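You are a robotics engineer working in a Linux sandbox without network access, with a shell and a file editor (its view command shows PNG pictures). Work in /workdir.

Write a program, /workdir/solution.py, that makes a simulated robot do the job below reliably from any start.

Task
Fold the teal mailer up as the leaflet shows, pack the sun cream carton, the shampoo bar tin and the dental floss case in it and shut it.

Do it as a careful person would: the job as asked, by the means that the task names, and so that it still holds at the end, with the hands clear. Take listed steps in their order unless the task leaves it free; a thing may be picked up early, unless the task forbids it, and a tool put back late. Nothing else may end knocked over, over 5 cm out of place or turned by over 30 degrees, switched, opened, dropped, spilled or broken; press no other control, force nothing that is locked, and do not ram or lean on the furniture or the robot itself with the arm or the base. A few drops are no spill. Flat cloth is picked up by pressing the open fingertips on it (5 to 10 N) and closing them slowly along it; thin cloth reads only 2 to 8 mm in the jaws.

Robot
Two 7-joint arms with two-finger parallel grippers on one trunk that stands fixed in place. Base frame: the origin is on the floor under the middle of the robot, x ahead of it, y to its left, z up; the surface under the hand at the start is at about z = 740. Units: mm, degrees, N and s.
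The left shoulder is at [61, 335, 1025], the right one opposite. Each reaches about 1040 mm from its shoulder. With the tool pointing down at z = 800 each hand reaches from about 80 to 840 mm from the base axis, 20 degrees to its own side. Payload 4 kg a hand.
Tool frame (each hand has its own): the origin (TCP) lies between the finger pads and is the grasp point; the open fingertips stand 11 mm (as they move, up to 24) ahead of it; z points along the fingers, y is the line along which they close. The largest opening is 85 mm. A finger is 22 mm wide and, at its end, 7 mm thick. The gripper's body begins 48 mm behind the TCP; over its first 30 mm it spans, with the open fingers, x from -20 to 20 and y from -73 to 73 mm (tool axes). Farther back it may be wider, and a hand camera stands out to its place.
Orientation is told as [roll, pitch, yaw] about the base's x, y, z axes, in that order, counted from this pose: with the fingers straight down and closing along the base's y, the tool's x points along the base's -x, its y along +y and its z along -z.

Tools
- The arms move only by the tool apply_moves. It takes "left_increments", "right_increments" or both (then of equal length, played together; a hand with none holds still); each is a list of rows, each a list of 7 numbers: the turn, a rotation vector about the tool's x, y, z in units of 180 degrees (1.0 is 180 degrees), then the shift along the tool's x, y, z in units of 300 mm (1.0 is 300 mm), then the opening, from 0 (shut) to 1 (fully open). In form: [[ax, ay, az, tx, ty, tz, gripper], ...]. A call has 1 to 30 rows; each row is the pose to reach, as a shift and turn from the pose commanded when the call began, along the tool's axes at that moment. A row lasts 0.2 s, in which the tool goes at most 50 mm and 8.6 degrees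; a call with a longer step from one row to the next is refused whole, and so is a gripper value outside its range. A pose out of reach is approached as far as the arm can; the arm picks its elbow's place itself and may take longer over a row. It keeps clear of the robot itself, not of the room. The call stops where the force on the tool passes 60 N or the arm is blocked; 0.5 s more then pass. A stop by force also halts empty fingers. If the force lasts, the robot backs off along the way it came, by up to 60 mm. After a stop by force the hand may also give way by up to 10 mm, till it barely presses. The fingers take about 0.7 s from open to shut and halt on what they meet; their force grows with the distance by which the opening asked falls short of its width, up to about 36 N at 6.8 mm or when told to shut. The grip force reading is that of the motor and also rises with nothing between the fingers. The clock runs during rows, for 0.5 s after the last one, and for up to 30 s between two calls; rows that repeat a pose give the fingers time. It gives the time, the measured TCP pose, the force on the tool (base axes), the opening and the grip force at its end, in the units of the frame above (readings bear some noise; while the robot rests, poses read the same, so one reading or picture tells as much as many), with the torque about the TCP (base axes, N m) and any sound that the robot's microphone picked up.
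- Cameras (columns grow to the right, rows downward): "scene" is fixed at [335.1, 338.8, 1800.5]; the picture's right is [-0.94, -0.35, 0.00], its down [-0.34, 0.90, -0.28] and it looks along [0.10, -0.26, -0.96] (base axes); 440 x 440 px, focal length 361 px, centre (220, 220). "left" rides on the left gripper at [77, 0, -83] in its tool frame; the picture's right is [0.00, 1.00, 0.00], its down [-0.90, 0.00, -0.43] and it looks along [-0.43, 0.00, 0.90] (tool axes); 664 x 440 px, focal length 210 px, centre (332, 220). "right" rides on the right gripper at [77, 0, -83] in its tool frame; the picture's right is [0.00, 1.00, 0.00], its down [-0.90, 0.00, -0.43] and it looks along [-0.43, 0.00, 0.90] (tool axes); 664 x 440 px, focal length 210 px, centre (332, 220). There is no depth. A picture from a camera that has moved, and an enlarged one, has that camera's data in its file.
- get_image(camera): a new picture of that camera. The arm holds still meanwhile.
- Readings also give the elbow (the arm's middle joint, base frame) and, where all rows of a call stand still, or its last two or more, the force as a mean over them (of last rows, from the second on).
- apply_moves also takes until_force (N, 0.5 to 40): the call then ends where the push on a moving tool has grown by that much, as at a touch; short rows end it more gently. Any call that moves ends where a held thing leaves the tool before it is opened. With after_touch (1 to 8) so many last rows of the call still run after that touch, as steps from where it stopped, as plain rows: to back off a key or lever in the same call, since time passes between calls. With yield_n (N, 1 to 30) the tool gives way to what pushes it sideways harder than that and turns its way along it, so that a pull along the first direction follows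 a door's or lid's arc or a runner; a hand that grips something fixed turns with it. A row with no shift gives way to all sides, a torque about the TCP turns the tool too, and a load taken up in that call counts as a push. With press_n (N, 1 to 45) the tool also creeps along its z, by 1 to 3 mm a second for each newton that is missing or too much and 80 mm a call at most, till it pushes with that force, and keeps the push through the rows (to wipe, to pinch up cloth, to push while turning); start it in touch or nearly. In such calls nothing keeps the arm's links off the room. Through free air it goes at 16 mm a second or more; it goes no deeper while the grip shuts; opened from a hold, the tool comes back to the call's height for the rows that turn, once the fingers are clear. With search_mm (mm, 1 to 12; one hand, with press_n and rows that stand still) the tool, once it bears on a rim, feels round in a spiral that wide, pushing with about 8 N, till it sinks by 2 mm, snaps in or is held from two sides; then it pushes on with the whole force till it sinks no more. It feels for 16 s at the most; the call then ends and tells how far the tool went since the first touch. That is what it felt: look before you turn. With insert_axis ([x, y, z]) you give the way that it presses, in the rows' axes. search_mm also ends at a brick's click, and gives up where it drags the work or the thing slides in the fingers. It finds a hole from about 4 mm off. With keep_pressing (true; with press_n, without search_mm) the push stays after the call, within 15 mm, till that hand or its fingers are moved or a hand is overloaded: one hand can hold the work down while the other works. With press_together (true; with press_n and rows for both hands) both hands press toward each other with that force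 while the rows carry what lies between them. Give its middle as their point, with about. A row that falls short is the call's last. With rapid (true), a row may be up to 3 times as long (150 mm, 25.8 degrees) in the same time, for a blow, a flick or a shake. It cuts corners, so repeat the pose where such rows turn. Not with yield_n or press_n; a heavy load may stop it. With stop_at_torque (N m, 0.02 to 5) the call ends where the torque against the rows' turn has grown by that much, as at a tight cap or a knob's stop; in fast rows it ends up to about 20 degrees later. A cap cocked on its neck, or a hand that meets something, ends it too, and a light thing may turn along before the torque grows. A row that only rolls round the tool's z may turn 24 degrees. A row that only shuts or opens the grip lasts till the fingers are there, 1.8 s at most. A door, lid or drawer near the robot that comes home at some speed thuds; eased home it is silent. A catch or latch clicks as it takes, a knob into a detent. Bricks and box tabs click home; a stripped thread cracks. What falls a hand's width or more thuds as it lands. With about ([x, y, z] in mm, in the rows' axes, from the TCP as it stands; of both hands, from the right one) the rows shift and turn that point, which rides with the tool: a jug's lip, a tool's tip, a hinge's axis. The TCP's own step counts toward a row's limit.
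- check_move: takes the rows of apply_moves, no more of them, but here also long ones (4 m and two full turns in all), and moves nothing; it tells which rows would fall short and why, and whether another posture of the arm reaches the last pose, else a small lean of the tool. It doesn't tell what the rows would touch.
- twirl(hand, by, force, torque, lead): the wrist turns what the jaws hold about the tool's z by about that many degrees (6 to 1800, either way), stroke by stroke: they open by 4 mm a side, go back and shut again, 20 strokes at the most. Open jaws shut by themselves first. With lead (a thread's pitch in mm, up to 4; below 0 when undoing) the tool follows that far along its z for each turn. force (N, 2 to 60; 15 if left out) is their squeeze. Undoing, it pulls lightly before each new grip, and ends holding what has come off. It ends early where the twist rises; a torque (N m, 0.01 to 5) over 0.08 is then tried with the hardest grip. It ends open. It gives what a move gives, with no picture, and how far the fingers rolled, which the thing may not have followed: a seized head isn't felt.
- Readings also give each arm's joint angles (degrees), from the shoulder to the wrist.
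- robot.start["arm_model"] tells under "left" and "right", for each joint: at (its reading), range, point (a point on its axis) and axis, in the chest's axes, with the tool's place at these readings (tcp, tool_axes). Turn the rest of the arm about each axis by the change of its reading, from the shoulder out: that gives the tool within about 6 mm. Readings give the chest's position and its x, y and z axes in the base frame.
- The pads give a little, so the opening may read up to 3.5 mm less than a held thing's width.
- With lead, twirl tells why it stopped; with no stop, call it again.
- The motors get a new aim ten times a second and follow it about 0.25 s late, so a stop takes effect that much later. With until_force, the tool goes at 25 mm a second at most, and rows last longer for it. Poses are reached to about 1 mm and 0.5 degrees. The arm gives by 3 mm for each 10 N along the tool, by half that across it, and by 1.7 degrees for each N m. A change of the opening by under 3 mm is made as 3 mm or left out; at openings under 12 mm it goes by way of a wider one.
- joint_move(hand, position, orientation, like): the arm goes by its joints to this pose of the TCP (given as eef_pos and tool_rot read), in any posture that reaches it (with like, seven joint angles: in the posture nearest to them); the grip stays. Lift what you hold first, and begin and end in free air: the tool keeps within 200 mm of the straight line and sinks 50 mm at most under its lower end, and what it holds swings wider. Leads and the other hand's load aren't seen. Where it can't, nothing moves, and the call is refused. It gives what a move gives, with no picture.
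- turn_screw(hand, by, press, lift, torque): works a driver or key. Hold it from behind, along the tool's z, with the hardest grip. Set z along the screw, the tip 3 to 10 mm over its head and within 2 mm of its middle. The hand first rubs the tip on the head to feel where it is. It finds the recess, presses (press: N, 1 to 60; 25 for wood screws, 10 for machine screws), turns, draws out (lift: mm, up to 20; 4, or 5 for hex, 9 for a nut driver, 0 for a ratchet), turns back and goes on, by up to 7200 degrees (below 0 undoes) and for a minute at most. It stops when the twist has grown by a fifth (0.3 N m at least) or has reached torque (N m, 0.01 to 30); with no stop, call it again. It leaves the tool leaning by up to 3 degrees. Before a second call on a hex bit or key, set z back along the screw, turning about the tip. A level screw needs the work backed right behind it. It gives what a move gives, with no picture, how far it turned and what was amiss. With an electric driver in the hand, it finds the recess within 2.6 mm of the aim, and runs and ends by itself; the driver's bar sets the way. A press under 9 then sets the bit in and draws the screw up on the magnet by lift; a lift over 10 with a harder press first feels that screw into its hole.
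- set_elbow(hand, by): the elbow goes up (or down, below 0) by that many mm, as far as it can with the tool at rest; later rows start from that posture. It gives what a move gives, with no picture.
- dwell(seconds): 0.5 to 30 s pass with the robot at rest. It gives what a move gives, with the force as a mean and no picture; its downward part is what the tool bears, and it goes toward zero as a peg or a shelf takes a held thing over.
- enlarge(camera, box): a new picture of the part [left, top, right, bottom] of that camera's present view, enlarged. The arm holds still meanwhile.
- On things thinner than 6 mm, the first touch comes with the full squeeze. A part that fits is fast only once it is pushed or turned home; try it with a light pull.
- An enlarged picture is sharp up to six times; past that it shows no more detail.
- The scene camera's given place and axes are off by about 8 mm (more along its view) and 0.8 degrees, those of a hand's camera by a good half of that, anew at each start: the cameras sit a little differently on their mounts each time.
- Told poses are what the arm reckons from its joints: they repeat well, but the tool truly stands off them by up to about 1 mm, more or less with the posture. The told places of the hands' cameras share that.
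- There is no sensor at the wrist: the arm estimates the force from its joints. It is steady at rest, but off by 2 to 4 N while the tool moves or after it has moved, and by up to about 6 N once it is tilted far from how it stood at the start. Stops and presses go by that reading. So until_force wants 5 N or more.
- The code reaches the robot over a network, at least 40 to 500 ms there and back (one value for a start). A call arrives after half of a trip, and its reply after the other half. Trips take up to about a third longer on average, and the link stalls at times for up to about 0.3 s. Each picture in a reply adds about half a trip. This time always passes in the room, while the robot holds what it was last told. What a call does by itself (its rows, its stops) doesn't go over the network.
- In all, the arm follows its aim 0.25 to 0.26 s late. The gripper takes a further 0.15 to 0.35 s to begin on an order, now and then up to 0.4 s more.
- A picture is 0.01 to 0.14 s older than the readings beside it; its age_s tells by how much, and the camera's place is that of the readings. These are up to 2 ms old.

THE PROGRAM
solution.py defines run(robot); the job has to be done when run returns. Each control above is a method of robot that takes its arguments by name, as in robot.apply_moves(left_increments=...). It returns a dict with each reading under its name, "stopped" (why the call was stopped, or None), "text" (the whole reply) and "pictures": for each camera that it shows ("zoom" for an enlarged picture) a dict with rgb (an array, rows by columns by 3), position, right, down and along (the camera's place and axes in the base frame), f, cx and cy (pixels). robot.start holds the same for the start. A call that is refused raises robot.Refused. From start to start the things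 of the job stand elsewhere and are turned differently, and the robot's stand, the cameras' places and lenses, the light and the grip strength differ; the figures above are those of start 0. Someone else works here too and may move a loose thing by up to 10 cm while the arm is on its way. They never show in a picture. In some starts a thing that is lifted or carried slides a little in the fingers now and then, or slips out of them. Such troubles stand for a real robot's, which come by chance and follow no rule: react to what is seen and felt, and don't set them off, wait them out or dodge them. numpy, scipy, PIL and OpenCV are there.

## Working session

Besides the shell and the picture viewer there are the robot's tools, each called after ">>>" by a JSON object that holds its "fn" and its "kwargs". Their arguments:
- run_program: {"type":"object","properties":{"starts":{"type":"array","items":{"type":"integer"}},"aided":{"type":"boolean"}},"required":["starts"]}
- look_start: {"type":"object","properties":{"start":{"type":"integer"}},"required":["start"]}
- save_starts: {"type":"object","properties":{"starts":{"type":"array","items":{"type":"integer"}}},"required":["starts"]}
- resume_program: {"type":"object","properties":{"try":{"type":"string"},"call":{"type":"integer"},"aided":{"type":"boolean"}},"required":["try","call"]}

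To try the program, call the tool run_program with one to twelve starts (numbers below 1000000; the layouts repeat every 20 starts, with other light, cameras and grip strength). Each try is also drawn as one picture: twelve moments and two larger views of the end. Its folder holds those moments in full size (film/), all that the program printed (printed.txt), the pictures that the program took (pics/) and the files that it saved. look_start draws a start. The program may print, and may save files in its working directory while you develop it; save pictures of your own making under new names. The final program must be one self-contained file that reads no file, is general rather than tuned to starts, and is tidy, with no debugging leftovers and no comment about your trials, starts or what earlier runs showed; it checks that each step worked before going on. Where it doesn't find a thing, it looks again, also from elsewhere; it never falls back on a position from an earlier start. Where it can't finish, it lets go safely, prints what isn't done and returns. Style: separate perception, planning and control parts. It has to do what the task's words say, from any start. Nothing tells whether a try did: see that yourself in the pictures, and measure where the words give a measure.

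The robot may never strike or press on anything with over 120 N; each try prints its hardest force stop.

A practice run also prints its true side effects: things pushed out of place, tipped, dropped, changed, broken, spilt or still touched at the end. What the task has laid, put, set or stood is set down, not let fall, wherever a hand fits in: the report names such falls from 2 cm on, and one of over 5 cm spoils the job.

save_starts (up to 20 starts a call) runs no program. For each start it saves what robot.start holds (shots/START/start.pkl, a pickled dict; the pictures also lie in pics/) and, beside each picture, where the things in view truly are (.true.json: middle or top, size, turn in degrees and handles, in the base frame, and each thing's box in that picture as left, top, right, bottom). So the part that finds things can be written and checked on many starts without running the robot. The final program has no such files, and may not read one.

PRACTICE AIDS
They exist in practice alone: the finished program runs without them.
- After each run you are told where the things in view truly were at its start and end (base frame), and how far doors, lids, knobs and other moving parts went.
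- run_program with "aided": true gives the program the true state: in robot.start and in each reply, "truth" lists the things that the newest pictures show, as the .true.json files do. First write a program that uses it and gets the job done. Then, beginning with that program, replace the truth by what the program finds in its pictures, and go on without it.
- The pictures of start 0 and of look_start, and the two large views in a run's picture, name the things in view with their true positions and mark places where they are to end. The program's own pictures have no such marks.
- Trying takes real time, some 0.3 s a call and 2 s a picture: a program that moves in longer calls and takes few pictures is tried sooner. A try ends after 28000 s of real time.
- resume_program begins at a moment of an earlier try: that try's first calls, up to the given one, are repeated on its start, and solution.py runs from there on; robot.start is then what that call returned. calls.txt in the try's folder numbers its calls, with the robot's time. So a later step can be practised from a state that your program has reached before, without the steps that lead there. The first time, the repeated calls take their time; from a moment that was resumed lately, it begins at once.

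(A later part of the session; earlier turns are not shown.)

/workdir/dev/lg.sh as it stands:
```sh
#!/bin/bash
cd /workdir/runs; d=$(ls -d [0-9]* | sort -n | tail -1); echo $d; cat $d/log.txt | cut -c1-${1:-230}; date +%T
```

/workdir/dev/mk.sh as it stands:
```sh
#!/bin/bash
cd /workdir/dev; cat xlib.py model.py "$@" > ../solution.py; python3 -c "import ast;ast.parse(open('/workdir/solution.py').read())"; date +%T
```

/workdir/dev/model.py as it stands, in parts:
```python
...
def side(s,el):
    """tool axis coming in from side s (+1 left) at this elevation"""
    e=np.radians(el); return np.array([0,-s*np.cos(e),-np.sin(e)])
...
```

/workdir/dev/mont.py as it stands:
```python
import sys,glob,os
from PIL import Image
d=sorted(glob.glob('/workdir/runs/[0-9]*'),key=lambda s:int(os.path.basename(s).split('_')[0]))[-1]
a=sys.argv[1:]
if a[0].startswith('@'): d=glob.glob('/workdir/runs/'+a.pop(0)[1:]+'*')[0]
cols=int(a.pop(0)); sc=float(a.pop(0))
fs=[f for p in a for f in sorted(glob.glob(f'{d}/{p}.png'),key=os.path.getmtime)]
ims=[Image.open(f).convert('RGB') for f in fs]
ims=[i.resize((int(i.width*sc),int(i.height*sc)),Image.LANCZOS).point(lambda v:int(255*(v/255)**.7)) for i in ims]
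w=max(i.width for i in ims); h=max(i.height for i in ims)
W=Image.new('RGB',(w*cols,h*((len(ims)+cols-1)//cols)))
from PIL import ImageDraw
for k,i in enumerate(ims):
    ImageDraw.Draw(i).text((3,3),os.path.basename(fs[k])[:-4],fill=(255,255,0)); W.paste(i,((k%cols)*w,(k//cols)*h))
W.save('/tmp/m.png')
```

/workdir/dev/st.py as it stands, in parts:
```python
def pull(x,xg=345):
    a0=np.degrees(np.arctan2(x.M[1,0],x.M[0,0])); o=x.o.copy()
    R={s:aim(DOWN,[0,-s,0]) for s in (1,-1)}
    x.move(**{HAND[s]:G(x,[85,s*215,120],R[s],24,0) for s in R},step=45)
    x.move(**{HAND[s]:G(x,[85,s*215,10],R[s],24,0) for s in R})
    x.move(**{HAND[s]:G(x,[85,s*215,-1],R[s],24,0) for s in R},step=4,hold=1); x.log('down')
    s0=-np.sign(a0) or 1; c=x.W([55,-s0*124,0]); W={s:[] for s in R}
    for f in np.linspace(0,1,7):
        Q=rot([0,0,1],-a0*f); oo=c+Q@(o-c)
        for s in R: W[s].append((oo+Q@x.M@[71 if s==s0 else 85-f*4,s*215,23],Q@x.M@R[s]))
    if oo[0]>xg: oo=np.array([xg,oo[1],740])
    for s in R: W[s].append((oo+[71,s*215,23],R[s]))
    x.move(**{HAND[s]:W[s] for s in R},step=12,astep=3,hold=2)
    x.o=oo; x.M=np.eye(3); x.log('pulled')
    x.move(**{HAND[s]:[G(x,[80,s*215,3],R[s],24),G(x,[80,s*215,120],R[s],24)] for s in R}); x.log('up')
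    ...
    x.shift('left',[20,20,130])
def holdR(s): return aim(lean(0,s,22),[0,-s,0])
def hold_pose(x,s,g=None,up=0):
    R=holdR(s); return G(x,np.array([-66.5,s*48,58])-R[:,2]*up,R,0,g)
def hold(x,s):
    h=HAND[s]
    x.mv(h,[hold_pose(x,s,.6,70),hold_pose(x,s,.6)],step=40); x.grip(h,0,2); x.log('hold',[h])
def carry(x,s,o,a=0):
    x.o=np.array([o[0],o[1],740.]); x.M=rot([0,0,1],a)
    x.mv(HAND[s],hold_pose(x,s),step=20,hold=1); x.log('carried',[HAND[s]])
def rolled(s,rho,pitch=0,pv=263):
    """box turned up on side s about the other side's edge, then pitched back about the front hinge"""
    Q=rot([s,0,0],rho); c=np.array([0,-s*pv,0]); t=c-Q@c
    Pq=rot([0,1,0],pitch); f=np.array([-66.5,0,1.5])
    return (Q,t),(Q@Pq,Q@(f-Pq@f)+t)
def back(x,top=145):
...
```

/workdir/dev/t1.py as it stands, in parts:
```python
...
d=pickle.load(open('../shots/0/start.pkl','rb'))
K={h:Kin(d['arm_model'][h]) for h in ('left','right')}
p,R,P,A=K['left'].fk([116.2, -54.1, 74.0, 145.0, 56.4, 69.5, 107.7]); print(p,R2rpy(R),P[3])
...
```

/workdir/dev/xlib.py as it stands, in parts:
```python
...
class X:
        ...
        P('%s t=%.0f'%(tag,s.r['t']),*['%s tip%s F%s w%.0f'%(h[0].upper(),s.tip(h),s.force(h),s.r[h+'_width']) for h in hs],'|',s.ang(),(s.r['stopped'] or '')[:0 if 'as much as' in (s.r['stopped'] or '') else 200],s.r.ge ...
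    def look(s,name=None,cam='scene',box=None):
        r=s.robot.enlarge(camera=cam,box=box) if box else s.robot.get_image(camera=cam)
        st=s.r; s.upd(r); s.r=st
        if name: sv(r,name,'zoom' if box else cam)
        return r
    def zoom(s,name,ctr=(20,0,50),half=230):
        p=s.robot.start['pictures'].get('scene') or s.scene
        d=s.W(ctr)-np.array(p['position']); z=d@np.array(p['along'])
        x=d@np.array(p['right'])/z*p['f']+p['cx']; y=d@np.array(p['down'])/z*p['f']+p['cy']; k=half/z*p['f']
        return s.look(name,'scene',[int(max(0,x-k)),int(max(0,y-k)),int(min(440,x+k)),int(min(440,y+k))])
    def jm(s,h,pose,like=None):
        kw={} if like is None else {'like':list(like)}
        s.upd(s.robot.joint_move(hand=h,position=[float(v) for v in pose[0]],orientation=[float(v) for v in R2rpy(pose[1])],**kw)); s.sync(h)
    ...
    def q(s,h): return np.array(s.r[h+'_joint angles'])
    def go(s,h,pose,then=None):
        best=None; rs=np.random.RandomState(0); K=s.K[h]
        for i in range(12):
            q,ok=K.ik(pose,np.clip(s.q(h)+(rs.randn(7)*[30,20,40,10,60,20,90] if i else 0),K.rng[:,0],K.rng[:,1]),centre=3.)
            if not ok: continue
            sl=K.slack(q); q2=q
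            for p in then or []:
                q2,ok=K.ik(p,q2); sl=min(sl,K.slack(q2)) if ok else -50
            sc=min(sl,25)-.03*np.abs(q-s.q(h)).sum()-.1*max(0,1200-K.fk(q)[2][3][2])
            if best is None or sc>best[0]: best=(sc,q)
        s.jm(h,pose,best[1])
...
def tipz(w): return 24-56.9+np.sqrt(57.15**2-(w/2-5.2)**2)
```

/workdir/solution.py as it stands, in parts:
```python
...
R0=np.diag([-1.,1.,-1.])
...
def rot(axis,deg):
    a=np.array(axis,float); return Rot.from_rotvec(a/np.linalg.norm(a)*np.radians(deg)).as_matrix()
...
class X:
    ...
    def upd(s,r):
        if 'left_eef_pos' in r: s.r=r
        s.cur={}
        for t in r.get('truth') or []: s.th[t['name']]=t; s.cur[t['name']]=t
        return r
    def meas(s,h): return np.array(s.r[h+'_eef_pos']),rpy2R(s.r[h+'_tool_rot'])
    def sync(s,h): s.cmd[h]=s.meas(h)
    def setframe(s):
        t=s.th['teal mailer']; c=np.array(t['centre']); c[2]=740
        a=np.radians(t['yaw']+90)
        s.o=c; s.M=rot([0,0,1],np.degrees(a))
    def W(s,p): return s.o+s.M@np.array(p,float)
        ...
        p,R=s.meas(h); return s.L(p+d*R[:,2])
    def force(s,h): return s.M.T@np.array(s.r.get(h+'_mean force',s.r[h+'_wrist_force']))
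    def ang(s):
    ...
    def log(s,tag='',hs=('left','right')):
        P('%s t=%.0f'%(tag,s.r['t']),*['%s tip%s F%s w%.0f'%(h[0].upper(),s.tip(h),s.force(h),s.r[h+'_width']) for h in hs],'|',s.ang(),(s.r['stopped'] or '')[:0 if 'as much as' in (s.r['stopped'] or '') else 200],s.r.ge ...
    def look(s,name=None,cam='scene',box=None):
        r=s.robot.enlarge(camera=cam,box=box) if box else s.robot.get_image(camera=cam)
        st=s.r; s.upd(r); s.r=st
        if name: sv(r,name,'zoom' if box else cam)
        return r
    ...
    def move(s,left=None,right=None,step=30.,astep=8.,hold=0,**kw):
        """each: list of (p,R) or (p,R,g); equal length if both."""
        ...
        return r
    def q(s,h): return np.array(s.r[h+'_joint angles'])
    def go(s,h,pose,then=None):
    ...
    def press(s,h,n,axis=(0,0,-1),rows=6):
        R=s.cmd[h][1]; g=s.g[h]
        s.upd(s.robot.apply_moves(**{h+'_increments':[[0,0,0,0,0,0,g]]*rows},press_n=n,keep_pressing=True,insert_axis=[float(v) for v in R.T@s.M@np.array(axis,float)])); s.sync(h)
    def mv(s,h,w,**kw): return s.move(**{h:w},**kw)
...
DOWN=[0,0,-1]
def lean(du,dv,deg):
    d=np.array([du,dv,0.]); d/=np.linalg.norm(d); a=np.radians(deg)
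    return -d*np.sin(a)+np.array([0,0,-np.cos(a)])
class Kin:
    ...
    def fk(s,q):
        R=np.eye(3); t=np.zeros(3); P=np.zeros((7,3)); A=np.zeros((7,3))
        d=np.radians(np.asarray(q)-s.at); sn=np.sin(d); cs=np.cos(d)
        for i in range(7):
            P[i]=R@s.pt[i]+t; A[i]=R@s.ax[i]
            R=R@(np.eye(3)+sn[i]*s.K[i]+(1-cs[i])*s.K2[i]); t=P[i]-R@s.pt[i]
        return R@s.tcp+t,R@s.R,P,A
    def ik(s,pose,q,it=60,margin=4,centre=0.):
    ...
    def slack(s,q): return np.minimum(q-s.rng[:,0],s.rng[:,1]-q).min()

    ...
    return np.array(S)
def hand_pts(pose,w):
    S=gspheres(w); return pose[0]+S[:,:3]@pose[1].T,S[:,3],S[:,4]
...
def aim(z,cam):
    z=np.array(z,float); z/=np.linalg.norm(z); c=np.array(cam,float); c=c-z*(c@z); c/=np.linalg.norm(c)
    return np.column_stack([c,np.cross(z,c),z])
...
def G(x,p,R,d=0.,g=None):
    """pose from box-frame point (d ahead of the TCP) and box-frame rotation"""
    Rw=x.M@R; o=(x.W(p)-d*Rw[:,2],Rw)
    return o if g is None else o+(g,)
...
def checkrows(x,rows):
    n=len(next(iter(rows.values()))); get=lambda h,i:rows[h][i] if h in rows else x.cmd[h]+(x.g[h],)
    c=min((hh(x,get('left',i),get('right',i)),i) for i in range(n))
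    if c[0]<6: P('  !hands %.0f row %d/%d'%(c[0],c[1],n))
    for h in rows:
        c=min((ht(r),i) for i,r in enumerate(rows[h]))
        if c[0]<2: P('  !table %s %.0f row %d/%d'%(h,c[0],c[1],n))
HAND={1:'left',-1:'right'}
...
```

>>> {"fn": "run_program", "kwargs": {"starts": [6], "aided": true}}

```text
start 6: the program ran to its end; ended at 14 s after 74 calls; force stops 0; side effects: none; picture: runs/023_start6/film.png
truly, at the start (base frame, mm): teal mailer middle [366.0, 186.0, 741.0], turned -75.0 degrees; sun cream carton middle [348.0, -212.0, 756.0], turned -95.0 degrees; teal mailer inside top [370.0, 187.0, 743.0], turned -75.0 degrees; shampoo bar tin middle [429.0, -212.0, 755.0], turned -106.0 degrees; dental floss case middle [510.0, -243.0, 754.0], turned -92.0 degrees; toiletry board middle [432.0, -224.0, 745.0], turned -98.0 degrees; teal mailer right inner wall middle [424.0, -31.0, 741.0], turned to 0.0 degrees (shut 90.0, open 0.0); teal mailer back wall middle [466.0, 213.0, 741.0], turned to -0.0 degrees (shut 90.0, open 0.0); teal mailer right wall top middle [414.0, 7.0, 741.0], turned to 0.0 degrees (shut 90.0, open 0.0); teal mailer lid middle [563.0, 239.0, 741.0], turned to 0.0 degrees (shut 90.0, open 0.0); teal mailer left back ear middle [429.0, 343.0, 741.0], turned to 0.0 degrees (shut 90.0, open 0.0); teal mailer left lid wing middle [532.0, 359.0, 741.0], turned to 0.0 degrees (shut 90.0, open 0.0); teal mailer right outer wall middle [403.0, 46.0, 741.0], turned to 0.0 degrees (shut 90.0, open 0.0); teal mailer right back ear middle [499.0, 82.0, 741.0], turned to 0.0 degrees (shut 90.0, open 0.0); teal mailer right lid wing middle [596.0, 119.0, 741.0], turned to 0.0 degrees (shut 90.0, open 0.0); teal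 mailer tuck flap middle [658.0, 264.0, 741.0], turned to -0.0 degrees (shut 90.0, open 0.0)
truly, at the end (base frame, mm): teal mailer middle [366.0, 186.0, 741.0], turned -75.0 degrees; sun cream carton middle [348.0, -212.0, 756.0], turned -95.0 degrees; teal mailer inside top [370.0, 187.0, 743.0], turned -75.0 degrees; shampoo bar tin middle [429.0, -212.0, 755.0], turned -106.0 degrees; dental floss case middle [510.0, -243.0, 754.0], turned -92.0 degrees; teal mailer front wall middle [267.0, 159.0, 741.0], turned to 0.0 degrees (shut 90.0, open 0.0); teal mailer left front ear middle [233.0, 290.0, 741.0], turned to -0.0 degrees (shut 90.0, open 0.0); teal mailer right front ear middle [303.0, 29.0, 741.0], turned to -0.0 degrees (shut 90.0, open 0.0); teal mailer left outer wall middle [328.0, 326.0, 741.0], turned to 0.0 degrees (shut 90.0, open 0.0); teal mailer right outer wall middle [403.0, 46.0, 741.0], turned to 0.0 degrees (shut 90.0, open 0.0); teal mailer left wall top middle [318.0, 364.0, 741.0], turned to 0.0 degrees (shut 90.0, open 0.0); teal mailer right wall top middle [414.0, 7.0, 741.0], turned to 0.0 degrees (shut 90.0, open 0.0); teal mailer left inner wall middle [308.0, 402.0, 741.0], turned to 0.0 degrees (shut 90.0, open 0.0); teal mailer back wall middle [466.0, 213.0, 741.0], turned to -0.0 degrees (shut 90.0, open 0.0); teal mailer right inner wall middle [424.0, -31.0, 741.0], turned to 0.0 degrees (shut 90.0, open 0.0); teal mailer left back ear middle [429.0, 343.0, 741.0], turned to 0.0 degrees (shut 90.0, open 0.0)
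truly, parts that move: teal mailer right inner wall turns from 90 (shut) to 0 (open) degrees: 0 at the start, 0 to 0 on the way, 0 at the end; teal mailer back wall turns from 90 (shut) to 0 (open) degrees: -0 at the start, -0 to -0 on the way, -0 at the end; teal mailer right wall top turns from 90 (shut) to 0 (open) degrees: 0 at the start, 0 to 0 on the way, 0 at the end; teal mailer lid turns from 90 (shut) to 0 (open) degrees: 0 at the start, 0 to 0 on the way, 0 at the end; teal mailer left back ear turns from 90 (shut) to 0 (open) degrees: 0 at the start, 0 to 0 on the way, 0 at the end; teal mailer left lid wing turns from 90 (shut) to 0 (open) degrees: 0 at the start, 0 to 0 on the way, 0 at the end; teal mailer right outer wall turns from 90 (shut) to 0 (open) degrees: 0 at the start, 0 to 0 on the way, 0 at the end; teal mailer right back ear turns from 90 (shut) to 0 (open) degrees: 0 at the start, 0 to 0 on the way, 0 at the end
```

```bash
cd /workdir/dev; ./lg.sh 700; python3 mont.py 1 1.3 a
```

```text
023_start6
 t=8 L tip[590.2 534.1 293.6] F[-0.4  0.8  0.3] w85 R tip[199.9 150.4  59.3] F[0.1 1.9 0. ] w0 |  | box [366. 186.   1.] yaw -75 tilt 0  
right hand would fall short: row 2 (row 2: the arm would meet the robot's body; short by 25.0 mm and 0.0 degrees; no clear posture reaches the last pose from here) ['stopped', 'text', 'right hand would fall short', 'truth', 'pictures']
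every row is in reach ['stopped', 'text', 'every row is in reach', 'truth', 'pictures']
[0, 1, 0] 12 -20 [(160, '0'), (170, '0'), (175, '0'), (180, '0'), (185, 'ok'), (190, 'ok'), (200, 'ok')]
[0, 1, 0] 12 -10 [(160, '0'), (170, '0'), (175, '0'), (180, 'ok'), (185, 'ok'), (190, 'ok'), (200, 'ok')]
[0, 1, 0] 0 -20 [(160, '0'), (170, '0'), (175, '0'), (180, 'ok'), (185, 'ok'), (190, 'ok'), (200, 'ok')]
[0, 1, 0] 0 -10 [(160, '0'), (170, '0'), (175, '0'), (180, 'ok'), (185, 'ok'), (190, 'ok'), (200, 'ok')]
[0, 1, 0] 25 -20 [(160, '0'), (170, '0'), (175, '0'), (180, '0'), (185, '0'), (190, 'ok'), (200, 'ok')]
[0, 1, 0] 25 -10 [(160, '0'), (170, '0'), (175, '0'), (180, '0'), (185, 'ok'), (190, 'ok'), (200, 'ok')]
[-1, 0, 0] 12 -20 [(160, '0'), (170, '0'), (175, '0'), (180, 'ok'), (185, 'ok'), (190, 'ok'), (200, 'ok')]
[-1, 0, 0] 12 -10 [(160, '0'), (170, '0'), (175, '0'), (180, 'ok'), (185, 'ok'), (190, 'ok'), (200, 'ok')]
[1, 0, 0] 12 -20 [(160, '0'), (170, '0'), (175, '0'), (180, 'ok'), (185, 'ok'), (190, 'ok'), (200, 'ok')]
[1, 0, 0] 12 -10 [(160, '0'), (170, '0'), (175, '0'), (180, 'ok'), (185, 'ok'), (190, 'ok'), (200, 'ok')]
05:44:18
```

View /tmp/m.png

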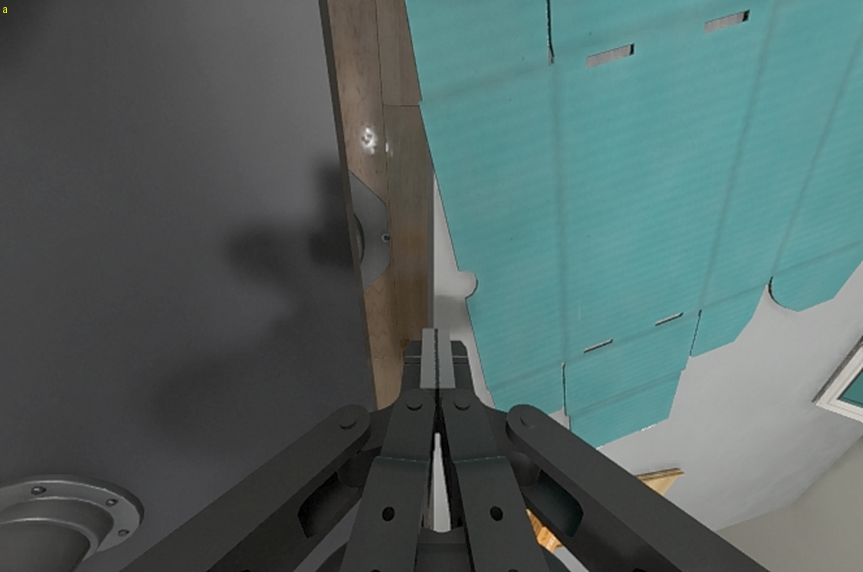

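```bash
cd /workdir/dev; cat > mock.py <<'E'
import sys,pickle,json,glob,numpy as np
def truth(s):
    d={}
    for f in glob.glob(f'/workdir/shots/{s}/pics/*.true.json'):
        for t in json.load(open(f)): d[t['name']]=t
    return list(d.values())
class Mock:
    class Refused(Exception): pass
    def __init__(s,start,ns):
        s.ns=ns; st=pickle.load(open(f'/workdir/shots/{start}/start.pkl','rb')); s.start=st; st['truth']=truth(start)
        s.K={h:ns['Kin'](st['arm_model'][h]) for h in('left','right')}
        s.q={h:np.array(st[h+'_joint angles']) for h in s.K}; s.cmd={h:s.K[h].fk(s.q[h])[:2] for h in s.K}; s.g={h:1. for h in s.K}; s.t=0; s.mock=True
        s.note=''
    def reply(s):
        r={'t':s.t,'stopped':None,'text':'','pictures':{}}
        for h in s.K:
            p,R,_,_=s.K[h].fk(s.q[h]); r.update({h+'_eef_pos':p,h+'_tool_rot':s.ns['R2rpy'](R),h+'_wrist_force':[0,0,0],h+'_width':s.g[h]*85,h+'_joint angles':s.q[h],h+'_finger_force':0})
        return r
    def apply_moves(s,left_increments=None,right_increments=None,**kw):
        Rot=s.ns['Rot']; I={h:v for h,v in(('left',left_increments),('right',right_increments)) if v is not None}; c0=dict(s.cmd); worst={}; aa=999
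        for i in range(len(next(iter(I.values())))):
            for h,rows in I.items():
                r=np.array(rows[i]); p0,R0=c0[h]; s.cmd[h]=(p0+R0@r[3:6]*300,R0@Rot.from_rotvec(r[:3]*np.pi).as_matrix()); s.g[h]=r[6]
                K=s.K[h]; s.q[h],ok=K.ik(s.cmd[h],s.q[h],it=16,margin=0,centre=1.)
                sl=K.slack(s.q[h]) if ok else -1
                if sl<worst.get(h,(99,))[0]: worst[h]=(sl,i,s.q[h].round())
            s.t+=.2
            B={}
            for h in s.K:
                a,ra=s.ns['arm_pts'](s.K[h],s.q[h]); b,rb,k=s.ns['hand_pts'](s.cmd[h],85*s.g[h]); B[h]=(a,ra,np.vstack([a,b[k>1]]),np.r_[ra,rb[k>1]])
            for h,o in(('left','right'),('right','left')):
                aa=min(aa,(np.linalg.norm(B[h][0][:,None]-B[o][2],axis=2)-B[h][1][:,None]-B[o][3]).min())
        for h,w in worst.items():
            if w[0]<6: s.ns['P']('  !slack',h,'%.0f row %d'%w[:2],w[2])
        if aa<25: s.ns['P']('  !arms %.0f'%aa)
        s.t+=.5; return s.reply()
    def joint_move(s,hand,position,orientation,like=None):
        s.cmd[hand]=(np.array(position),s.ns['rpy2R'](orientation)); s.q[hand],ok=s.K[hand].ik(s.cmd[hand],like if like is not None else s.q[hand]); return s.reply()
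    def dwell(s,seconds): return s.reply()
if __name__=='__main__':
    ns={}; exec(open('/workdir/solution.py').read(),ns)
    verbose='-v' in sys.argv; pend=[]
    def P(*a):
        t=' '.join(map(str,a))
        if verbose: print(t[:170])
        elif t.startswith(('  !','SHORT')): pend.append(t.strip())
        elif pend: print('  ',t.split(' t=')[0],':',' | '.join(pend)[:260]); pend.clear()
    ns['P']=P; X=ns['X']; X.look=lambda s,*a,**k:None; X.zoom=lambda s,*a,**k:None
    sf=X.setframe; X.setframe=lambda s:None if hasattr(s,'o') else sf(s)
    for a in sys.argv[1:]:
        if a[0]!='-': print('start',a); ns['run'](Mock(int(a),ns)); P('end')
E
python3 - <<'E'
s=open('/workdir/dev/st.py').read()
a=s.index('def pull'); b=s.index('def holdR')
s='''EDGE={3:222,6:207,0:222,8:285,4:315,19:210,1:250,16:265}
def pull(x,edge):
    xg=max(336,edge+139.5-28)
    a0=np.degrees(np.arctan2(x.M[1,0],x.M[0,0])); o=x.o.copy(); M=x.M
    g=np.array([xg,o[1]+55*np.sin(np.radians(a0)),740])
    d={s:x.W([0,s*215,0])[0]-xg for s in (1,-1)}
    e={s:1 if (d[1]+d[-1])/2+.74*(d[s]-d[-s])/2>0 else -1 for s in d}
    R={s:aim(DOWN,[0,-s,0]) for s in (1,-1)}
    for w,st in ((120,45),(10,30),(0,4)): x.move(**{HAND[s]:G(x,[e[s]*85,s*215,w],R[s],24,0) for s in R},step=st)
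    x.log('down %s'%e); W={s:[] for s in R}
    for f in np.linspace(0,1,7):
        x.o=o+(g-o)*f; x.M=rot([0,0,1],a0*(1-f))
        for s in R: W[s].append(G(x,[e[s]*71,s*215,0],R[s],24))
    x.move(**{HAND[s]:W[s] for s in R},step=12,astep=3,hold=2); x.log('pulled')
    x.move(**{HAND[s]:[G(x,[e[s]*80,s*215,3],R[s],24),G(x,[e[s]*80,s*215,120],R[s],24)] for s in R}); x.log('up')
def front(x,top=148,v=-40):
    RL=aim(lean(1,.8,45),[0,0,1])
    zl=lean(-1,0,12)
    def lp(u,w,zl=zl):
        R=aim(zl,[-1,0,0]); return G(x,np.array([u,v,w])-11*R[:,0],R,24)
    def arc(a,r=52):
        a=np.radians(a); return lp(-66.5-r*np.cos(a)-1.5*np.sin(a),1.5+r*np.sin(a)-1.5*np.cos(a),DOWN)
    def lq(u,w,zl=zl):
        R=aim(zl,[-1,0,0]); return G(x,np.array([u,v,w])+11*R[:,0],R,24)
    lp=lq
    x.move(left=G(x,[45,v+10,40],RL,24),right=lp(-148,60),step=45)
    x.mv('left',G(x,[45,v+10,13],RL,24)); x.press('left',32); x.log('press')
    x.mv('right',[lp(-143,8),lp(-138,-20),lp(-130,-20)]+[lp(u,w) for u,w in [(-129,-8),(-127,2),(-122,10),(-115,20),(-105,28),(-92,35)]],hold=1); x.log('arc')
    x.mv('right',[arc(a) for a in list(range(90,top,10))+[top]],hold=2); x.log('push')
    x.upd(x.robot.dwell(seconds=5)); x.log('held')
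    x.mv('right',[arc(a) for a in range(top,79,-10)]+[lp(-100,55,DOWN),lp(-100,130,DOWN)],hold=1); x.log('rel')
    x.mv('left',[G(x,[55,v+20,60],RL,24),G(x,[60,230,200],aim(lean(0,1,30),[1,0,0]),24)],step=45); x.log('away')
'''+s[b:]
s=s.replace("def lp(u,w,zl=zl):\n        R=aim(zl,[-1,0,0]); return G(x,np.array([u,v,w])-11*R[:,0],R,24)","def lp(u,w,zl=zl):\n        R=aim(zl,[-1,0,0]); return G(x,np.array([u,v,w])+11*R[:,0],R,24)")
s=s.replace("    def lq(u,w,zl=zl):\n        R=aim(zl,[-1,0,0]); return G(x,np.array([u,v,w])+11*R[:,0],R,24)\n    lp=lq\n","")
open('/workdir/dev/st.py','w').write(s)
E
cat > e10.py <<'E'
def run(robot):
    x=X(robot); x.setframe()
    pull(x,222); x.look(); x.log(); x.setframe()
    front(x); x.look(); x.setframe()
    hold(x,-1); carry(x,-1,(400,x.o[1]+20),12); x.look(); x.log()
    back(x)
E
./mk.sh st.py e10.py; python3 mock.py 3 8 4 19
```

```text
05:45:32
start 3Traceback (most recent call last):
  File "/workdir/dev/mock.py", line 51, in <module>
    if a[0]!='-': print('start',a); ns['run'](Mock(int(a),ns)); P('end')
                                              ~~~~^^^^^^^^^^^
  File "/workdir/dev/mock.py", line 10, in __init__
    s.ns=ns; st=pickle.load(open(f'/workdir/shots/{start}/start.pkl','rb')); s.start=st; st['truth']=truth(start)
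                                                                                                     ~~~~~^^^^^^^
  File "/workdir/dev/mock.py", line 5, in truth
    for t in json.load(open(f)): d[t['name']]=t
                                   ~^^^^^^^^
TypeError: string indices must be integers, not 'str'
```

```bash
cd /workdir/dev; sed -i "s/for t in json.load(open(f)): d/for t in json.load(open(f))['things']: d/" mock.py; export OMP_NUM_THREADS=1; python3 mock.py 3 8 4 19
```

```text
start 3
start 8
   down {1: 1, -1: 1} : !slack left -1 row 9 [  25.   81.  116.   93.  -77.  117. -175.] | SHORT left 42 [  21.6   82.4  116.6   99.8  -78.3  117.  -174.9] | !slack left -1 row 0 [  21.   85.  116.  101.  -81.  117. -175.] | !arms 10 | SHORT left 177 [  42.7  106.1  112.    96.9  -91
   pulled : !slack left -1 row 0 [  23.  102.  115.  110.  -90.  117. -175.] | !arms -19 | SHORT left 39 [  25.4   99.2  112.4  127.7  -87.7  117.  -174.9]
   up : !slack left -1 row 0 [  18.   98.  113.  126.  -88.  117. -175.] | SHORT left 225 [ -11.2   76.3  127.8  124.2  -79.6  117.  -174.9]
   press : !slack left -1 row 0 [  -8.   76.  125.  121.  -78.  117. -175.] | !arms 11 | SHORT left 144 [   9.7   72.6   60.4   73.2  -69.9  117.  -174.9] | !slack left -1 row 0 [  12.   73.   60.   74.  -67.  117. -175.] | !arms -15 | SHORT left 55 [  24.3   73.8   60.8
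   arc : !arms -34
   push : !arms -81
   rel : !arms -81
   away : !slack left -1 row 0 [  26.   73.   63.   81.  -57.  117. -175.] | !arms -63 | SHORT left 213 [ -16.9   73.3  138.2  144.1  -20.6  117.  -175. ]
   rolled : !slack left -1 row 0 [ -20.   73.  132.  145.  -22.  117. -175.] | SHORT left 181 [ -74.7   98.9  -71.2  107.2 -175.    17.  -175. ]
   wing : !slack left -1 row 0 [ -75.   98.  -71.  108. -175.   17. -175.] | SHORT left 108 [ -72.7   92.7  -69.8  110.  -175.    17.  -175. ] | !slack left -1 row 0 [ -73.   93.  -70.  110. -175.   17. -175.]
   40 : !slack left -1 row 0 [ -73.   95.  -72.  110. -175.   17. -175.] | SHORT left 315 [ -67.4  126.  -120.3  110.  -175.    17.  -175. ]
   90 : !slack left -1 row 0 [ -71.  126. -130.  110. -175.   17. -175.] | SHORT left 402 [ -58.   126.  -129.4  110.  -142.4   17.  -175. ]
   130 : !slack left -1 row 0 [ -29.   94.   34.   23. -175.  -29. -175.] | SHORT left 625 [ -30.9   80.9  -44.9   23.  -175.   -29.4 -175. ]
   top : !slack left -1 row 0 [ -32.   81.  -48.   23. -175.  -29. -175.] | SHORT left 754 [ -41.8   91.1 -139.9   23.  -175.   -29.4 -175. ]
   back : !slack left -1 row 0 [ -43.   91. -139.   23. -175.  -29. -175.] | SHORT left 654 [ -50.7   96.6 -141.1   23.  -135.4  -29.4 -131.6] | !slack left -1 row 0 [ -75.   92. -175.   13.    5.  -27. -138.] | SHORT left 928 [ -76.8   98.1 -175.    13.4    5.3   -7.5 
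   let go : !slack left -1 row 0 [ -77.   98. -175.   13.    5.   -7. -138.] | !slack left -1 row 0 [ -75.   97. -175.   13.    5.   -7. -138.] | SHORT left 729 [ -45.5   81.8 -175.    13.4  -14.7   -7.5 -138.3]
start 4
   down {1: 1, -1: 1} : !slack right -1 row 14 [  38.   76.  108.    3. -107.  103.   84.] | SHORT right 6 [  37.7   76.2  107.6    2.5 -107.1  103.4   83.6] | !slack right -1 row 0 [  38.   79.  123.    3. -123.  102.   83.] | !slack right -1 row 0 [  38.   86.  129.    3. -129.   9
   pulled : SHORT right 7 [ 85.9  83.6  93.7  91.1 -82.8  94.5  95.7]
   press : !arms 8 | !arms 8 | !arms 8
   arc : !arms 8
start 19
```

```bash
cd /workdir/dev; python3 - <<'E'
s=open('xlib.py').read()
s=s.replace("    def look(s,name=None","        with open('q.txt','a') as f: print(tag,*[s.q(h).round() for h in ('left','right')],file=f)\n    def look(s,name=None")
s=s.replace("def go(s,h,pose,then=None):\n        best=None;","def home(s,h,pose):\n        q,ok=s.K[h].ik(pose,[0,30,0,90,0,60,45],centre=2.); s.jm(h,pose,q)\n    def go(s,h,pose,then=None):\n        best=None;")
open('xlib.py','w').write(s)
s=open('st.py').read()
s=s.replace("""    R={s:aim(DOWN,[0,-s,0]) for s in (1,-1)}
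    for w,st in ((120,45),(10,30),(0,4)): x.move(**{HAND[s]:G(x,[e[s]*85,s*215,w],R[s],24,0) for s in R},step=st)""","""    R={s:aim(lean(0,s,14),[0,-s,0]) for s in (1,-1)}
    for s in R: x.home(HAND[s],(np.array([450,s*300+80,1000.]),R[s]))
    for w,st in ((80,45),(12,30),(2.6,4)): x.move(**{HAND[s]:G(x,[e[s]*85,s*212,w],R[s],24,0) for s in R},step=st)""").replace("[e[s]*71,s*215,0]","[e[s]*71,s*212,2.6]").replace("[e[s]*80,s*215,3]","[e[s]*80,s*212,6]")
open('st.py','w').write(s)
E
./mk.sh st.py e10.py; export OMP_NUM_THREADS=1; python3 mock.py 3 8 4 19 2>&1 | cut -c1-200; rm -f q.txt; python3 mock.py 3 >/dev/null; cat q.txt
```

```text
05:46:00
start 3
start 8
   press : !arms 17 | !arms 17 | !arms 17
   arc : !arms 16
start 4
   press : !arms 8 | !arms 8 | !arms 8
   arc : !arms 8
start 19
down {1: 1, -1: -1} [-17.  54. -19.  81.   4.  54. 121.] [ 69.  35.   2. 130.  14.   1. -20.]
pulled [-33.  39. -20. 121.  -2.  25. 109.] [ 30.  35. -17. 137.  42.  -0.   4.]
up [-37.  25. -24. 114.  -5.  47. 108.] [ -5.  24. -62. 130.  26.  29.  15.]
 [-37.  25. -24. 114.  -5.  47. 108.] [ -5.  24. -62. 130.  26.  29.  15.]
press [-17.  65. -41.  92.   3.  61. 126.] [ 51.  49. -53. 103.  59.  62.  48.]
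arc [-17.  65. -41.  92.   3.  61. 126.] [ 46.  52. -51. 102.  63.  59.  53.]
push [-17.  65. -41.  92.   3.  61. 126.] [ 31.  58. -56.  91.  54.  61.  77.]
held [-17.  65. -41.  92.   3.  61. 126.] [ 31.  58. -56.  91.  54.  61.  77.]
rel [-17.  65. -41.  92.   3.  61. 126.] [ 35.  48. -63.  92.  45.  69.  73.]
away [-43.  22. -12. 105. -22.  71.  42.] [ 35.  48. -63.  92.  45.  69.  73.]
hold [-43.  22. -12. 105. -22.  71.  42.] [ 37.  40. -28. 117.  36.  10.  -1.]
carried [-43.  22. -12. 105. -22.  71.  42.] [ 18.  51. -46. 103.  39.  27.  21.]
 [-43.  22. -12. 105. -22.  71.  42.] [ 18.  51. -46. 103.  39.  27.  21.]
rolled [-50.  62. -17.  76. -46.  87.  38.] [ -5.  55. -63. 113.  38.  18.  32.]
wing [-45.  69. -19.  81. -48.  75.  45.] [ -5.  55. -63. 113.  38.  18.  32.]
40 [-62.  75. -35.  94. -44.  65. 105.] [ 18.  51. -46. 103.  39.  27.  21.]
90 [-75.  80. -47. 103. -27.  65. 139.] [ 18.  51. -46. 103.  39.  27.  21.]
130 [-82.  84. -48. 110. -20.  60. 144.] [ 33.  42. -28. 113.  47.  10.   8.]
top [-85.  87. -49. 111. -16.  58. 143.] [ 33.  42. -28. 113.  47.  10.   8.]
held [-85.  87. -49. 111. -16.  58. 143.] [ 33.  42. -28. 113.  47.  10.   8.]
back [-70.  82. -47.  95. -29.  68. 108.] [ 18.  52. -47. 103.  41.  27.  19.]
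let go [-74.  82. -45.  86. -25.  80. 105.] [ 18.  52. -47. 103.  41.  27.  19.]
```

>>> {"fn": "run_program", "kwargs": {"starts": [3], "aided": true}}

```text
start 3: the program ran to its end; ended at 81 s after 36 calls; force stops 0; side effects: post box front is still touched; picture: runs/024_start3/film.png
truly, at the start (base frame, mm): teal mailer middle [399.0, 183.0, 741.0], turned -119.0 degrees; sun cream carton middle [351.0, -182.0, 756.0], turned -88.0 degrees; teal mailer inside top [402.0, 181.0, 743.0], turned -119.0 degrees; shampoo bar tin middle [431.0, -170.0, 755.0], turned -99.0 degrees; dental floss case middle [516.0, -191.0, 754.0], turned -85.0 degrees; toiletry board middle [436.0, -183.0, 745.0], turned -91.0 degrees; teal mailer left back ear middle [553.0, 252.0, 741.0], turned to 0.0 degrees (shut 90.0, open 0.0); teal mailer left outer wall middle [469.0, 310.0, 741.0], turned to 0.0 degrees (shut 90.0, open 0.0); teal mailer back wall middle [489.0, 133.0, 741.0], turned to -0.0 degrees (shut 90.0, open 0.0); teal mailer left wall top middle [489.0, 344.0, 741.0], turned to 0.0 degrees (shut 90.0, open 0.0); teal mailer left lid wing middle [639.0, 192.0, 741.0], turned to 0.0 degrees (shut 90.0, open 0.0); teal mailer left inner wall middle [508.0, 379.0, 741.0], turned to 0.0 degrees (shut 90.0, open 0.0); teal mailer lid middle [578.0, 84.0, 741.0], turned to 0.0 degrees (shut 90.0, open 0.0); teal mailer left front ear middle [375.0, 350.0, 741.0], turned to -0.0 degrees (shut 90.0, open 0.0); teal mailer right lid wing middle [518.0, -26.0, 741.0], turned to 0.0 degrees (shut 90.0, open 0.0); teal mailer front wall middle [309.0, 233.0, 741.0], turned to 0.0 degrees (shut 90.0, open 0.0)
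truly, at the end (base frame, mm): teal mailer middle [401.0, 182.0, 742.0], turned -78.0 degrees; sun cream carton middle [351.0, -182.0, 756.0], turned -88.0 degrees; teal mailer inside top [405.0, 183.0, 743.0], turned -78.0 degrees; shampoo bar tin middle [431.0, -170.0, 755.0], turned -99.0 degrees; dental floss case middle [516.0, -191.0, 754.0], turned -85.0 degrees; teal mailer front wall middle [336.0, 168.0, 778.0], turned to 90.2 degrees (shut 90.0, open 0.0); teal mailer right front ear middle [363.0, 36.0, 777.0], turned to -0.7 degrees (shut 90.0, open 0.0); teal mailer left lid wing middle [507.0, 331.0, 859.0], turned to 0.3 degrees (shut 90.0, open 0.0); teal mailer right outer wall middle [431.0, 40.0, 742.0], turned to 0.0 degrees (shut 90.0, open 0.0); teal mailer left back ear middle [450.0, 330.0, 775.0], turned to -0.7 degrees (shut 90.0, open 0.0); teal mailer back wall middle [478.0, 198.0, 776.0], turned to 70.5 degrees (shut 90.0, open 0.0); teal mailer right wall top middle [439.0, 1.0, 742.0], turned to 1.1 degrees (shut 90.0, open 0.0); teal mailer right back ear middle [506.0, 66.0, 775.0], turned to -0.7 degrees (shut 90.0, open 0.0); teal mailer left inner wall middle [355.0, 401.0, 742.0], turned to 0.0 degrees (shut 90.0, open 0.0); teal mailer left wall top middle [363.0, 363.0, 742.0], turned to -0.0 degrees (shut 90.0, open 0.0); teal mailer left front ear middle [308.0, 300.0, 777.0], turned to -0.9 degrees (shut 90.0, open 0.0)
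truly, parts that move: teal mailer left back ear turns from 90 (shut) to 0 (open) degrees: 0 at the start, -7.9 to 0.1 on the way, -0.7 at the end; teal mailer left outer wall turns from 90 (shut) to 0 (open) degrees: 0 at the start, 0 to 0.6 on the way, 0.2 at the end; teal mailer back wall turns from 90 (shut) to 0 (open) degrees: -0 at the start, -0 to 139.8 on the way, 70.5 at the end; teal mailer left wall top turns from 90 (shut) to 0 (open) degrees: 0 at the start, 0 to 0 on the way, -0 at the end; teal mailer left lid wing turns from 90 (shut) to 0 (open) degrees: 0 at the start, -0.7 to 10.1 on the way, 0.3 at the end; teal mailer left inner wall turns from 90 (shut) to 0 (open) degrees: 0 at the start, 0 to 0 on the way, 0 at the end; teal mailer lid turns from 90 (shut) to 0 (open) degrees: 0 at the start, -42.8 to 25.4 on the way, -22.8 at the end; teal mailer left front ear turns from 90 (shut) to 0 (open) degrees: -0 at the start, -13.4 to -0 on the way, -0.9 at the end
```

```bash
cd /workdir/dev; ./lg.sh 200; cat $(ls -d ../runs/0* | tail -1)/q.txt; python3 mont.py 3 1 a b c
```

```text
024_start3
down {1: 1, -1: -1} t=12 L tip[ 86.  212.1   2.6] F[-0.5 -1.3  1. ] w0 R tip[ -85.3 -210.1    3.2] F[ 0.8 -0.4 -2.6] w0 |  | box [0. 0. 1.] yaw -119 tilt 0  
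pulled t=17 L tip[ 72.1 212.3   2.6] F[ 0.3 -0.3 -0.1] w0 R tip[ -70.3 -210.9    3. ] F[-1.   1.2 -2.5] w0 |  | box [0.  6.7 1. ] yaw -91 tilt 0  
up t=19 L tip[ 80.9 214.4 120.3] F[ 0.4 -0.5 -1.2] w0 R tip[ -80.1 -214.1  119.9] F[ 0.4 -2.  -2.5] w0 |  | box [0.  6.7 1. ] yaw -91 tilt 0  
 t=19 L tip[ 80.9 214.4 120.3] F[ 0.4 -0.5 -1.2] w0 R tip[ -80.1 -214.1  119.9] F[ 0.4 -2.  -2.5] w0 |  | box [0.  6.7 1. ] yaw -91 tilt 0  
press t=25 L tip[ 45.2 -29.4   9.9] F[-1.   3.5 25.3] w0 R tip[-158.4  -38.5   58.9] F[-1.1  2.1 -1.9] w0 |  | box [0. 0. 1.] yaw -91 tilt 0  
arc t=28 L tip[ 45.5 -29.4   9.9] F[-1.   4.1 30.7] w0 R tip[-105.5  -38.1   33.9] F[-6.7  0.1 -2.3] w0 | F=61 | box [1. 0. 1.] yaw -91 tilt 0  
push t=30 L tip[ 45.6 -29.5   9.9] F[-0.9  4.1 30.5] w0 R tip[-37.1 -38.7  35.2] F[-7.9 -4.   6.7] w0 | F=141 lFE=-11 rFE=-11 | box [1. 0. 1.] yaw -91 tilt 0  
held t=36 L tip[ 45.6 -29.5   9.9] F[-0.8  4.1 30.5] w0 R tip[-36.6 -38.6  34.7] F[-7.4 -3.5  5. ] w0 | F=142 lFE=-13 rFE=-13 | box [1. 0. 1.] yaw -91 tilt 0  
rel t=39 L tip[ 45.7 -29.5   9.9] F[-0.9  3.9 30.7] w0 R tip[-110.7  -38.8  130.8] F[-1.8  0.3 -1.9] w0 | F=82 lFE=-1 rFE=-1 | box [1. 0. 1.] yaw -91 tilt 0  
SHORT left 11 [-33.   22.3   1.4 106.1 -26.3  71.5  47.9]
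away t=44 L tip[ 57.6 228.5 189.7] F[ 1.3 -1.2 -0.4] w0 R tip[-110.3  -38.8  130.9] F[-1.7  1.3 -1.5] w0 | F=82 lFE=-1 rFE=-1 | box [1. 0. 1.] yaw -91 tilt 0  
hold t=49 R tip[-65.8 -37.4  36.5] F[-0.8  0.8 -3.4] w3 | F=90 lFE=-1 rFE=-1 | box [ 0. -1.  2.] yaw -91 tilt 0  
carried t=51 R tip[-65.4 -38.4  36.8] F[-2.1 -0.2 -2.2] w3 | F=90 lFE=-1 rFE=-1 | box [ 0.6 -2.2  2. ] yaw -78 tilt 0  
 t=51 L tip[ 40.7 203.1 189.5] F[ 0.9 -0.5 -0.4] w0 R tip[-65.4 -38.4  36.8] F[-2.1 -0.2 -2.2] w3 | F=90 lFE=-1 rFE=-1 | box [ 0.6 -2.2  2. ] yaw -78 tilt 0  
rolled t=55 L tip[210.3 182.8 165.1] F[ 1.9 -1.4  1.4] w59 R tip[-65.9 -60.4 104.3] F[-0.8  4.1 -5.4] w3 | F=83 lFE=-1 rFE=-1 rI=3 rO=2 rW=3 | box [ -0.5 -12.2  75. ] yaw -78 tilt 19  
wing t=59 L tip[209.9 116.   83.3] F[ 2.2 -1.4  2.5] w3 R tip[-65.9 -60.4 104.2] F[-1.5  1.1 -5.5] w3 | F=82 lFE=-1 lG=1 rFE=-1 rI=4 rO=2 rW=4 | box [ -0.3 -11.2  73. ] yaw -78 tilt 19  
40 t=62 L tip[171.3 125.6 107. ] F[8.2 1.7 3.6] w3 R tip[-69.7 -38.5  36.6] F[-7.5 -3.6 -1. ] w3 | B=14 F=99 Lid=25 lFE=-1 lG=10 rFE=-1 rO=1 rW=1 | box [-5.3 -0.9 11. ] yaw -77 tilt 8  
90 t=65 L tip[ 68.1 124.9 147.6] F[6.5 0.1 2.4] w3 R tip[-67.8 -38.6  36.5] F[-5.1 -2.5 -1.8] w3 | B=84 F=90 Lid=8 lO=1 rFE=-1 rO=1 rW=1 | box [-2.2 -0.6  2. ] yaw -77 tilt 0  
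130 t=67 L tip[ 13.8 124.4 135.1] F[ 2.7  2.  11.4] w4 R tip[-73.2 -38.3  36.3] F[-2.8 -1.  -2.7] w3 | B=124 F=80 Lid=-28 lFE=-1 lG=-1 lO=0 rFE=-1 rG=1 rO=1 | box [-2.2 -0.6  2. ] yaw -77 tilt 0  
top t=68 L tip[ -0.8 124.2 122.7] F[ 2.7  3.  17.3] w4 R tip[-72.8 -38.5  36.5] F[-3.4 -0.2 -2.5] w3 | B=138 F=80 Lid=-41 lBE=-4 lFE=-1 lG=-1 rFE=-1 rG=1 rO=-1 | box [-2.2 -0.6  2. ] yaw -77 tilt 0  
held t=74 L tip[ -0.9 124.2 121.4] F[ 2.2  2.  13.9] w3 R tip[-72.7 -38.4  36.5] F[-3.4 -0.2 -2.8] w3 | B=140 F=80 Lid=-43 lBE=-8 lFE=-1 lG=-1 rFE=-1 rG=1 rO=-0 | box [-2.2 -0.6  2. ] yaw -77 tilt 0  
back t=77 L tip[110.2 123.2 138.3] F[ 2.6 -1.1  3.3] w3 R tip[-65.2 -38.4  37. ] F[-1.3  0.4 -2.9] w3 | B=85 F=90 Lid=-25 lBE=-1 rBE=-1 rFE=-1 rW=1 | box [ 0.8 -1.2  2. ] yaw -78 tilt 0  
let go t=80 L tip[110.2 202.6 137.5] F[ 3.  -2.7  1.8] w60 R tip[-65.1 -38.4  37. ] F[-0.7  1.3 -2.1] w3 | B=70 F=90 lBE=-1 lFE=-1 rBE=-1 rFE=-1 rW=1 | box [ 0.8 -1.2  2. ] yaw -78 tilt 0  
05:47:24
down {1: 1, -1: -1} [-16.  54. -17.  81.   2.  54. 123.] [ 69.  35.   2. 130.  13.   1. -20.]
pulled [-31.  39. -17. 121.  -6.  25. 114.] [ 31.  35. -16. 137.  41.  -1.   5.]
up [-32.  24. -17. 114.  -9.  47. 112.] [ -3.  22. -59. 131.  24.  28.  17.]
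 [-32.  24. -17. 114.  -9.  47. 112.] [ -3.  22. -59. 131.  24.  28.  17.]
press [-13.  63. -33.  92.  -4.  63. 134.] [ 53.  49. -50. 100.  57.  61.  49.]
arc [-13.  63. -33.  92.  -4.  63. 134.] [ 48.  52. -49. 100.  61.  58.  54.]
push [-13.  63. -33.  92.  -4.  63. 134.] [ 32.  58. -55.  90.  52.  61.  78.]
held [-13.  63. -33.  92.  -4.  63. 134.] [ 32.  58. -55.  90.  52.  61.  78.]
rel [-13.  63. -33.  92.  -4.  63. 134.] [ 36.  48. -62.  91.  44.  69.  73.]
away [-33.  22.   1. 106. -26.  72.  48.] [ 36.  48. -62.  91.  44.  69.  73.]
hold [-33.  22.   1. 106. -26.  72.  48.] [ 39.  40. -26. 116.  32.  10.   2.]
carried [-33.  22.   1. 106. -26.  72.  48.] [ 20.  51. -45. 102.  37.  27.  22.]
 [-33.  22.   1. 106. -26.  72.  48.] [ 20.  51. -45. 102.  37.  27.  22.]
rolled [-44.  61.  -6.  75. -53.  93.  42.] [ -4.  54. -62. 112.  36.  18.  34.]
wing [-39.  67.  -7.  80. -56.  82.  50.] [ -4.  54. -62. 112.  35.  18.  34.]
40 [-54.  70. -20.  93. -55.  76. 114.] [ 19.  51. -45. 102.  36.  27.  23.]
90 [-66.  71. -30. 103. -42.  76. 155.] [ 20.  51. -45. 102.  36.  27.  23.]
130 [-73.  75. -33. 110. -35.  70. 161.] [ 33.  42. -28. 112.  43.  10.  12.]
top [-76.  78. -35. 111. -30.  66. 161.] [ 33.  42. -28. 112.  43.  10.  12.]
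held [-76.  78. -35. 111. -30.  67. 160.] [ 33.  42. -28. 112.  43.  10.  12.]
back [-61.  74. -30.  95. -43.  79. 121.] [ 20.  51. -45. 103.  37.  26.  22.]
let go [-66.  75. -27.  85. -38.  89. 116.] [ 19.  51. -46. 102.  37.  27.  22.]
```

```bash
cd /workdir/dev; cat >> st.py <<'E'
def ear(x,s,e,phi=160,w=40):
    h=HAND[s]; R=aim(side(s,15),[0,0,1])
    def at(a,b,g):
        return G(x,[e*(66.5-(a-g/2)),s*b,w],R,tipz(g),g/85)
    x.mv(h,[at(-48,215,85),at(-48,148,85)],step=45)
    arc=[at(-15,148,85),at(15,146,85),at(34,131,85),at(44,107,85),at(40,84,85),at(33,67,70)]
    g=45*np.tan(np.radians(180-phi))+3
    x.mv(h,arc,step=15); x.log('ear swept',[h])
    x.mv(h,[at(24,60,36),at(g-1.5,60,g)],step=5,hold=3); x.log('ear squeezed',[h])
    x.mv(h,[at(48,62,49.5),at(48,112,51),at(48,190,85)],step=15); x.log('ear done',[h])
def finger(x,s,b,w,el,g,u=0,cmd=None):
    """inner fingertip at (b,w)"""
    R=aim(side(s,el),[1,0,0]); e=np.radians(el)
    return G(x,[u,s*(b+g/2*np.sin(e)),w-g/2*np.cos(e)],R,tipz(g),g/85 if cmd is None else cmd)
def roll_pose(x,s,rho,pv):
    (Q,t),_=rolled(s,rho,0,pv); return G(x,Q@np.array([-66.5,-s*48,58])+t,Q@holdR(-s))
def sidewall(x,s,pv=263,rho=14):
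    h,o=HAND[s],HAND[-s]; f=lambda *a,**k:finger(x,s,*a,**k)
    x.mv(h,[f(270,110,20,0),f(295,55,20,0)],step=45)
    x.mv(o,roll_pose(x,s,rho,pv),step=10); x.mv(h,[f(270,45,20,0),f(215,45,20,0)]); x.log('under'); x.zoom('a',(0,60*s,50),300)
    x.mv(o,roll_pose(x,s,0,pv),step=10); x.log('down')
    def up(p):
        a=np.radians(p); return f(108.5+123*np.cos(a)+6*np.sin(a),1.5+123*np.sin(a)-6*np.cos(a),max(20,p-40),0)
    x.mv(h,[up(p) for p in (35,50,65)],step=15); x.log('65',[h])
    x.mv(h,[up(p) for p in (78,90)],step=15); x.log('90',[h]); x.zoom('b',(0,60*s,50),250)
    x.mv(h,[f(88,120,55,20),f(74,112,60,55)],step=10); x.log('a45',[h])
    x.mv(h,[f(62,95,66,64),f(57,79,70,61)],step=10); x.log('a90',[h]); x.zoom('c',(0,60*s,50),200)
    x.mv(h,[f(58,64,75,56),f(63,52,80,49)],step=6); x.log('a120',[h])
    x.mv(h,[f(77,36,90,34)],step=6); x.log('a150',[h]); x.zoom('d',(0,60*s,50),200)
    x.mv(h,[f(90,30,90,20)],step=5,hold=2); x.log('a170',[h])
    x.mv(h,[f(100,30,90,10,cmd=0)],step=5,hold=4); x.log('shut',[h]); P(x.r['text'][-300:])
    x.mv(h,[f(85,30,90,40)],hold=3); x.log('open',[h])
    x.mv(h,[f(85,110,90,40),f(200,200,60,40)]); x.log('off',[h]); x.zoom('e',(0,60*s,50),200)
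E
cat > e12.py <<'E'
def run(robot):
    x=X(robot)
    if hasattr(robot,'mock'):
        x.setframe(); pull(x,222); front(x); hold(x,-1); carry(x,-1,(400,x.o[1]+20),12); back(x)
    else:
        x.scene=x.look()['pictures']['scene']; x.setframe(); x.cmd['right']=hold_pose(x,-1)
    ear(x,1,1); ear(x,1,-1); sidewall(x,1)
E
./mk.sh st.py e12.py; export OMP_NUM_THREADS=1; python3 mock.py 3 8 19 2>&1 | cut -c1-200; tail -3 ../runs/024*/calls.txt
```

```text
05:48:45
start 3
start 8
   press : !arms 17 | !arms 17 | !arms 17
   arc : !arms 16
start 19
   ear swept : !slack left 1 row 6 [-94.  95. -33. 144.  15.  15. 132.] | !slack left 2 row 0 [-93.  95. -35. 143.  14.  16. 131.]
34 78.5 s apply_moves
35 80.5 s apply_moves
36 80.7 s enlarge
```

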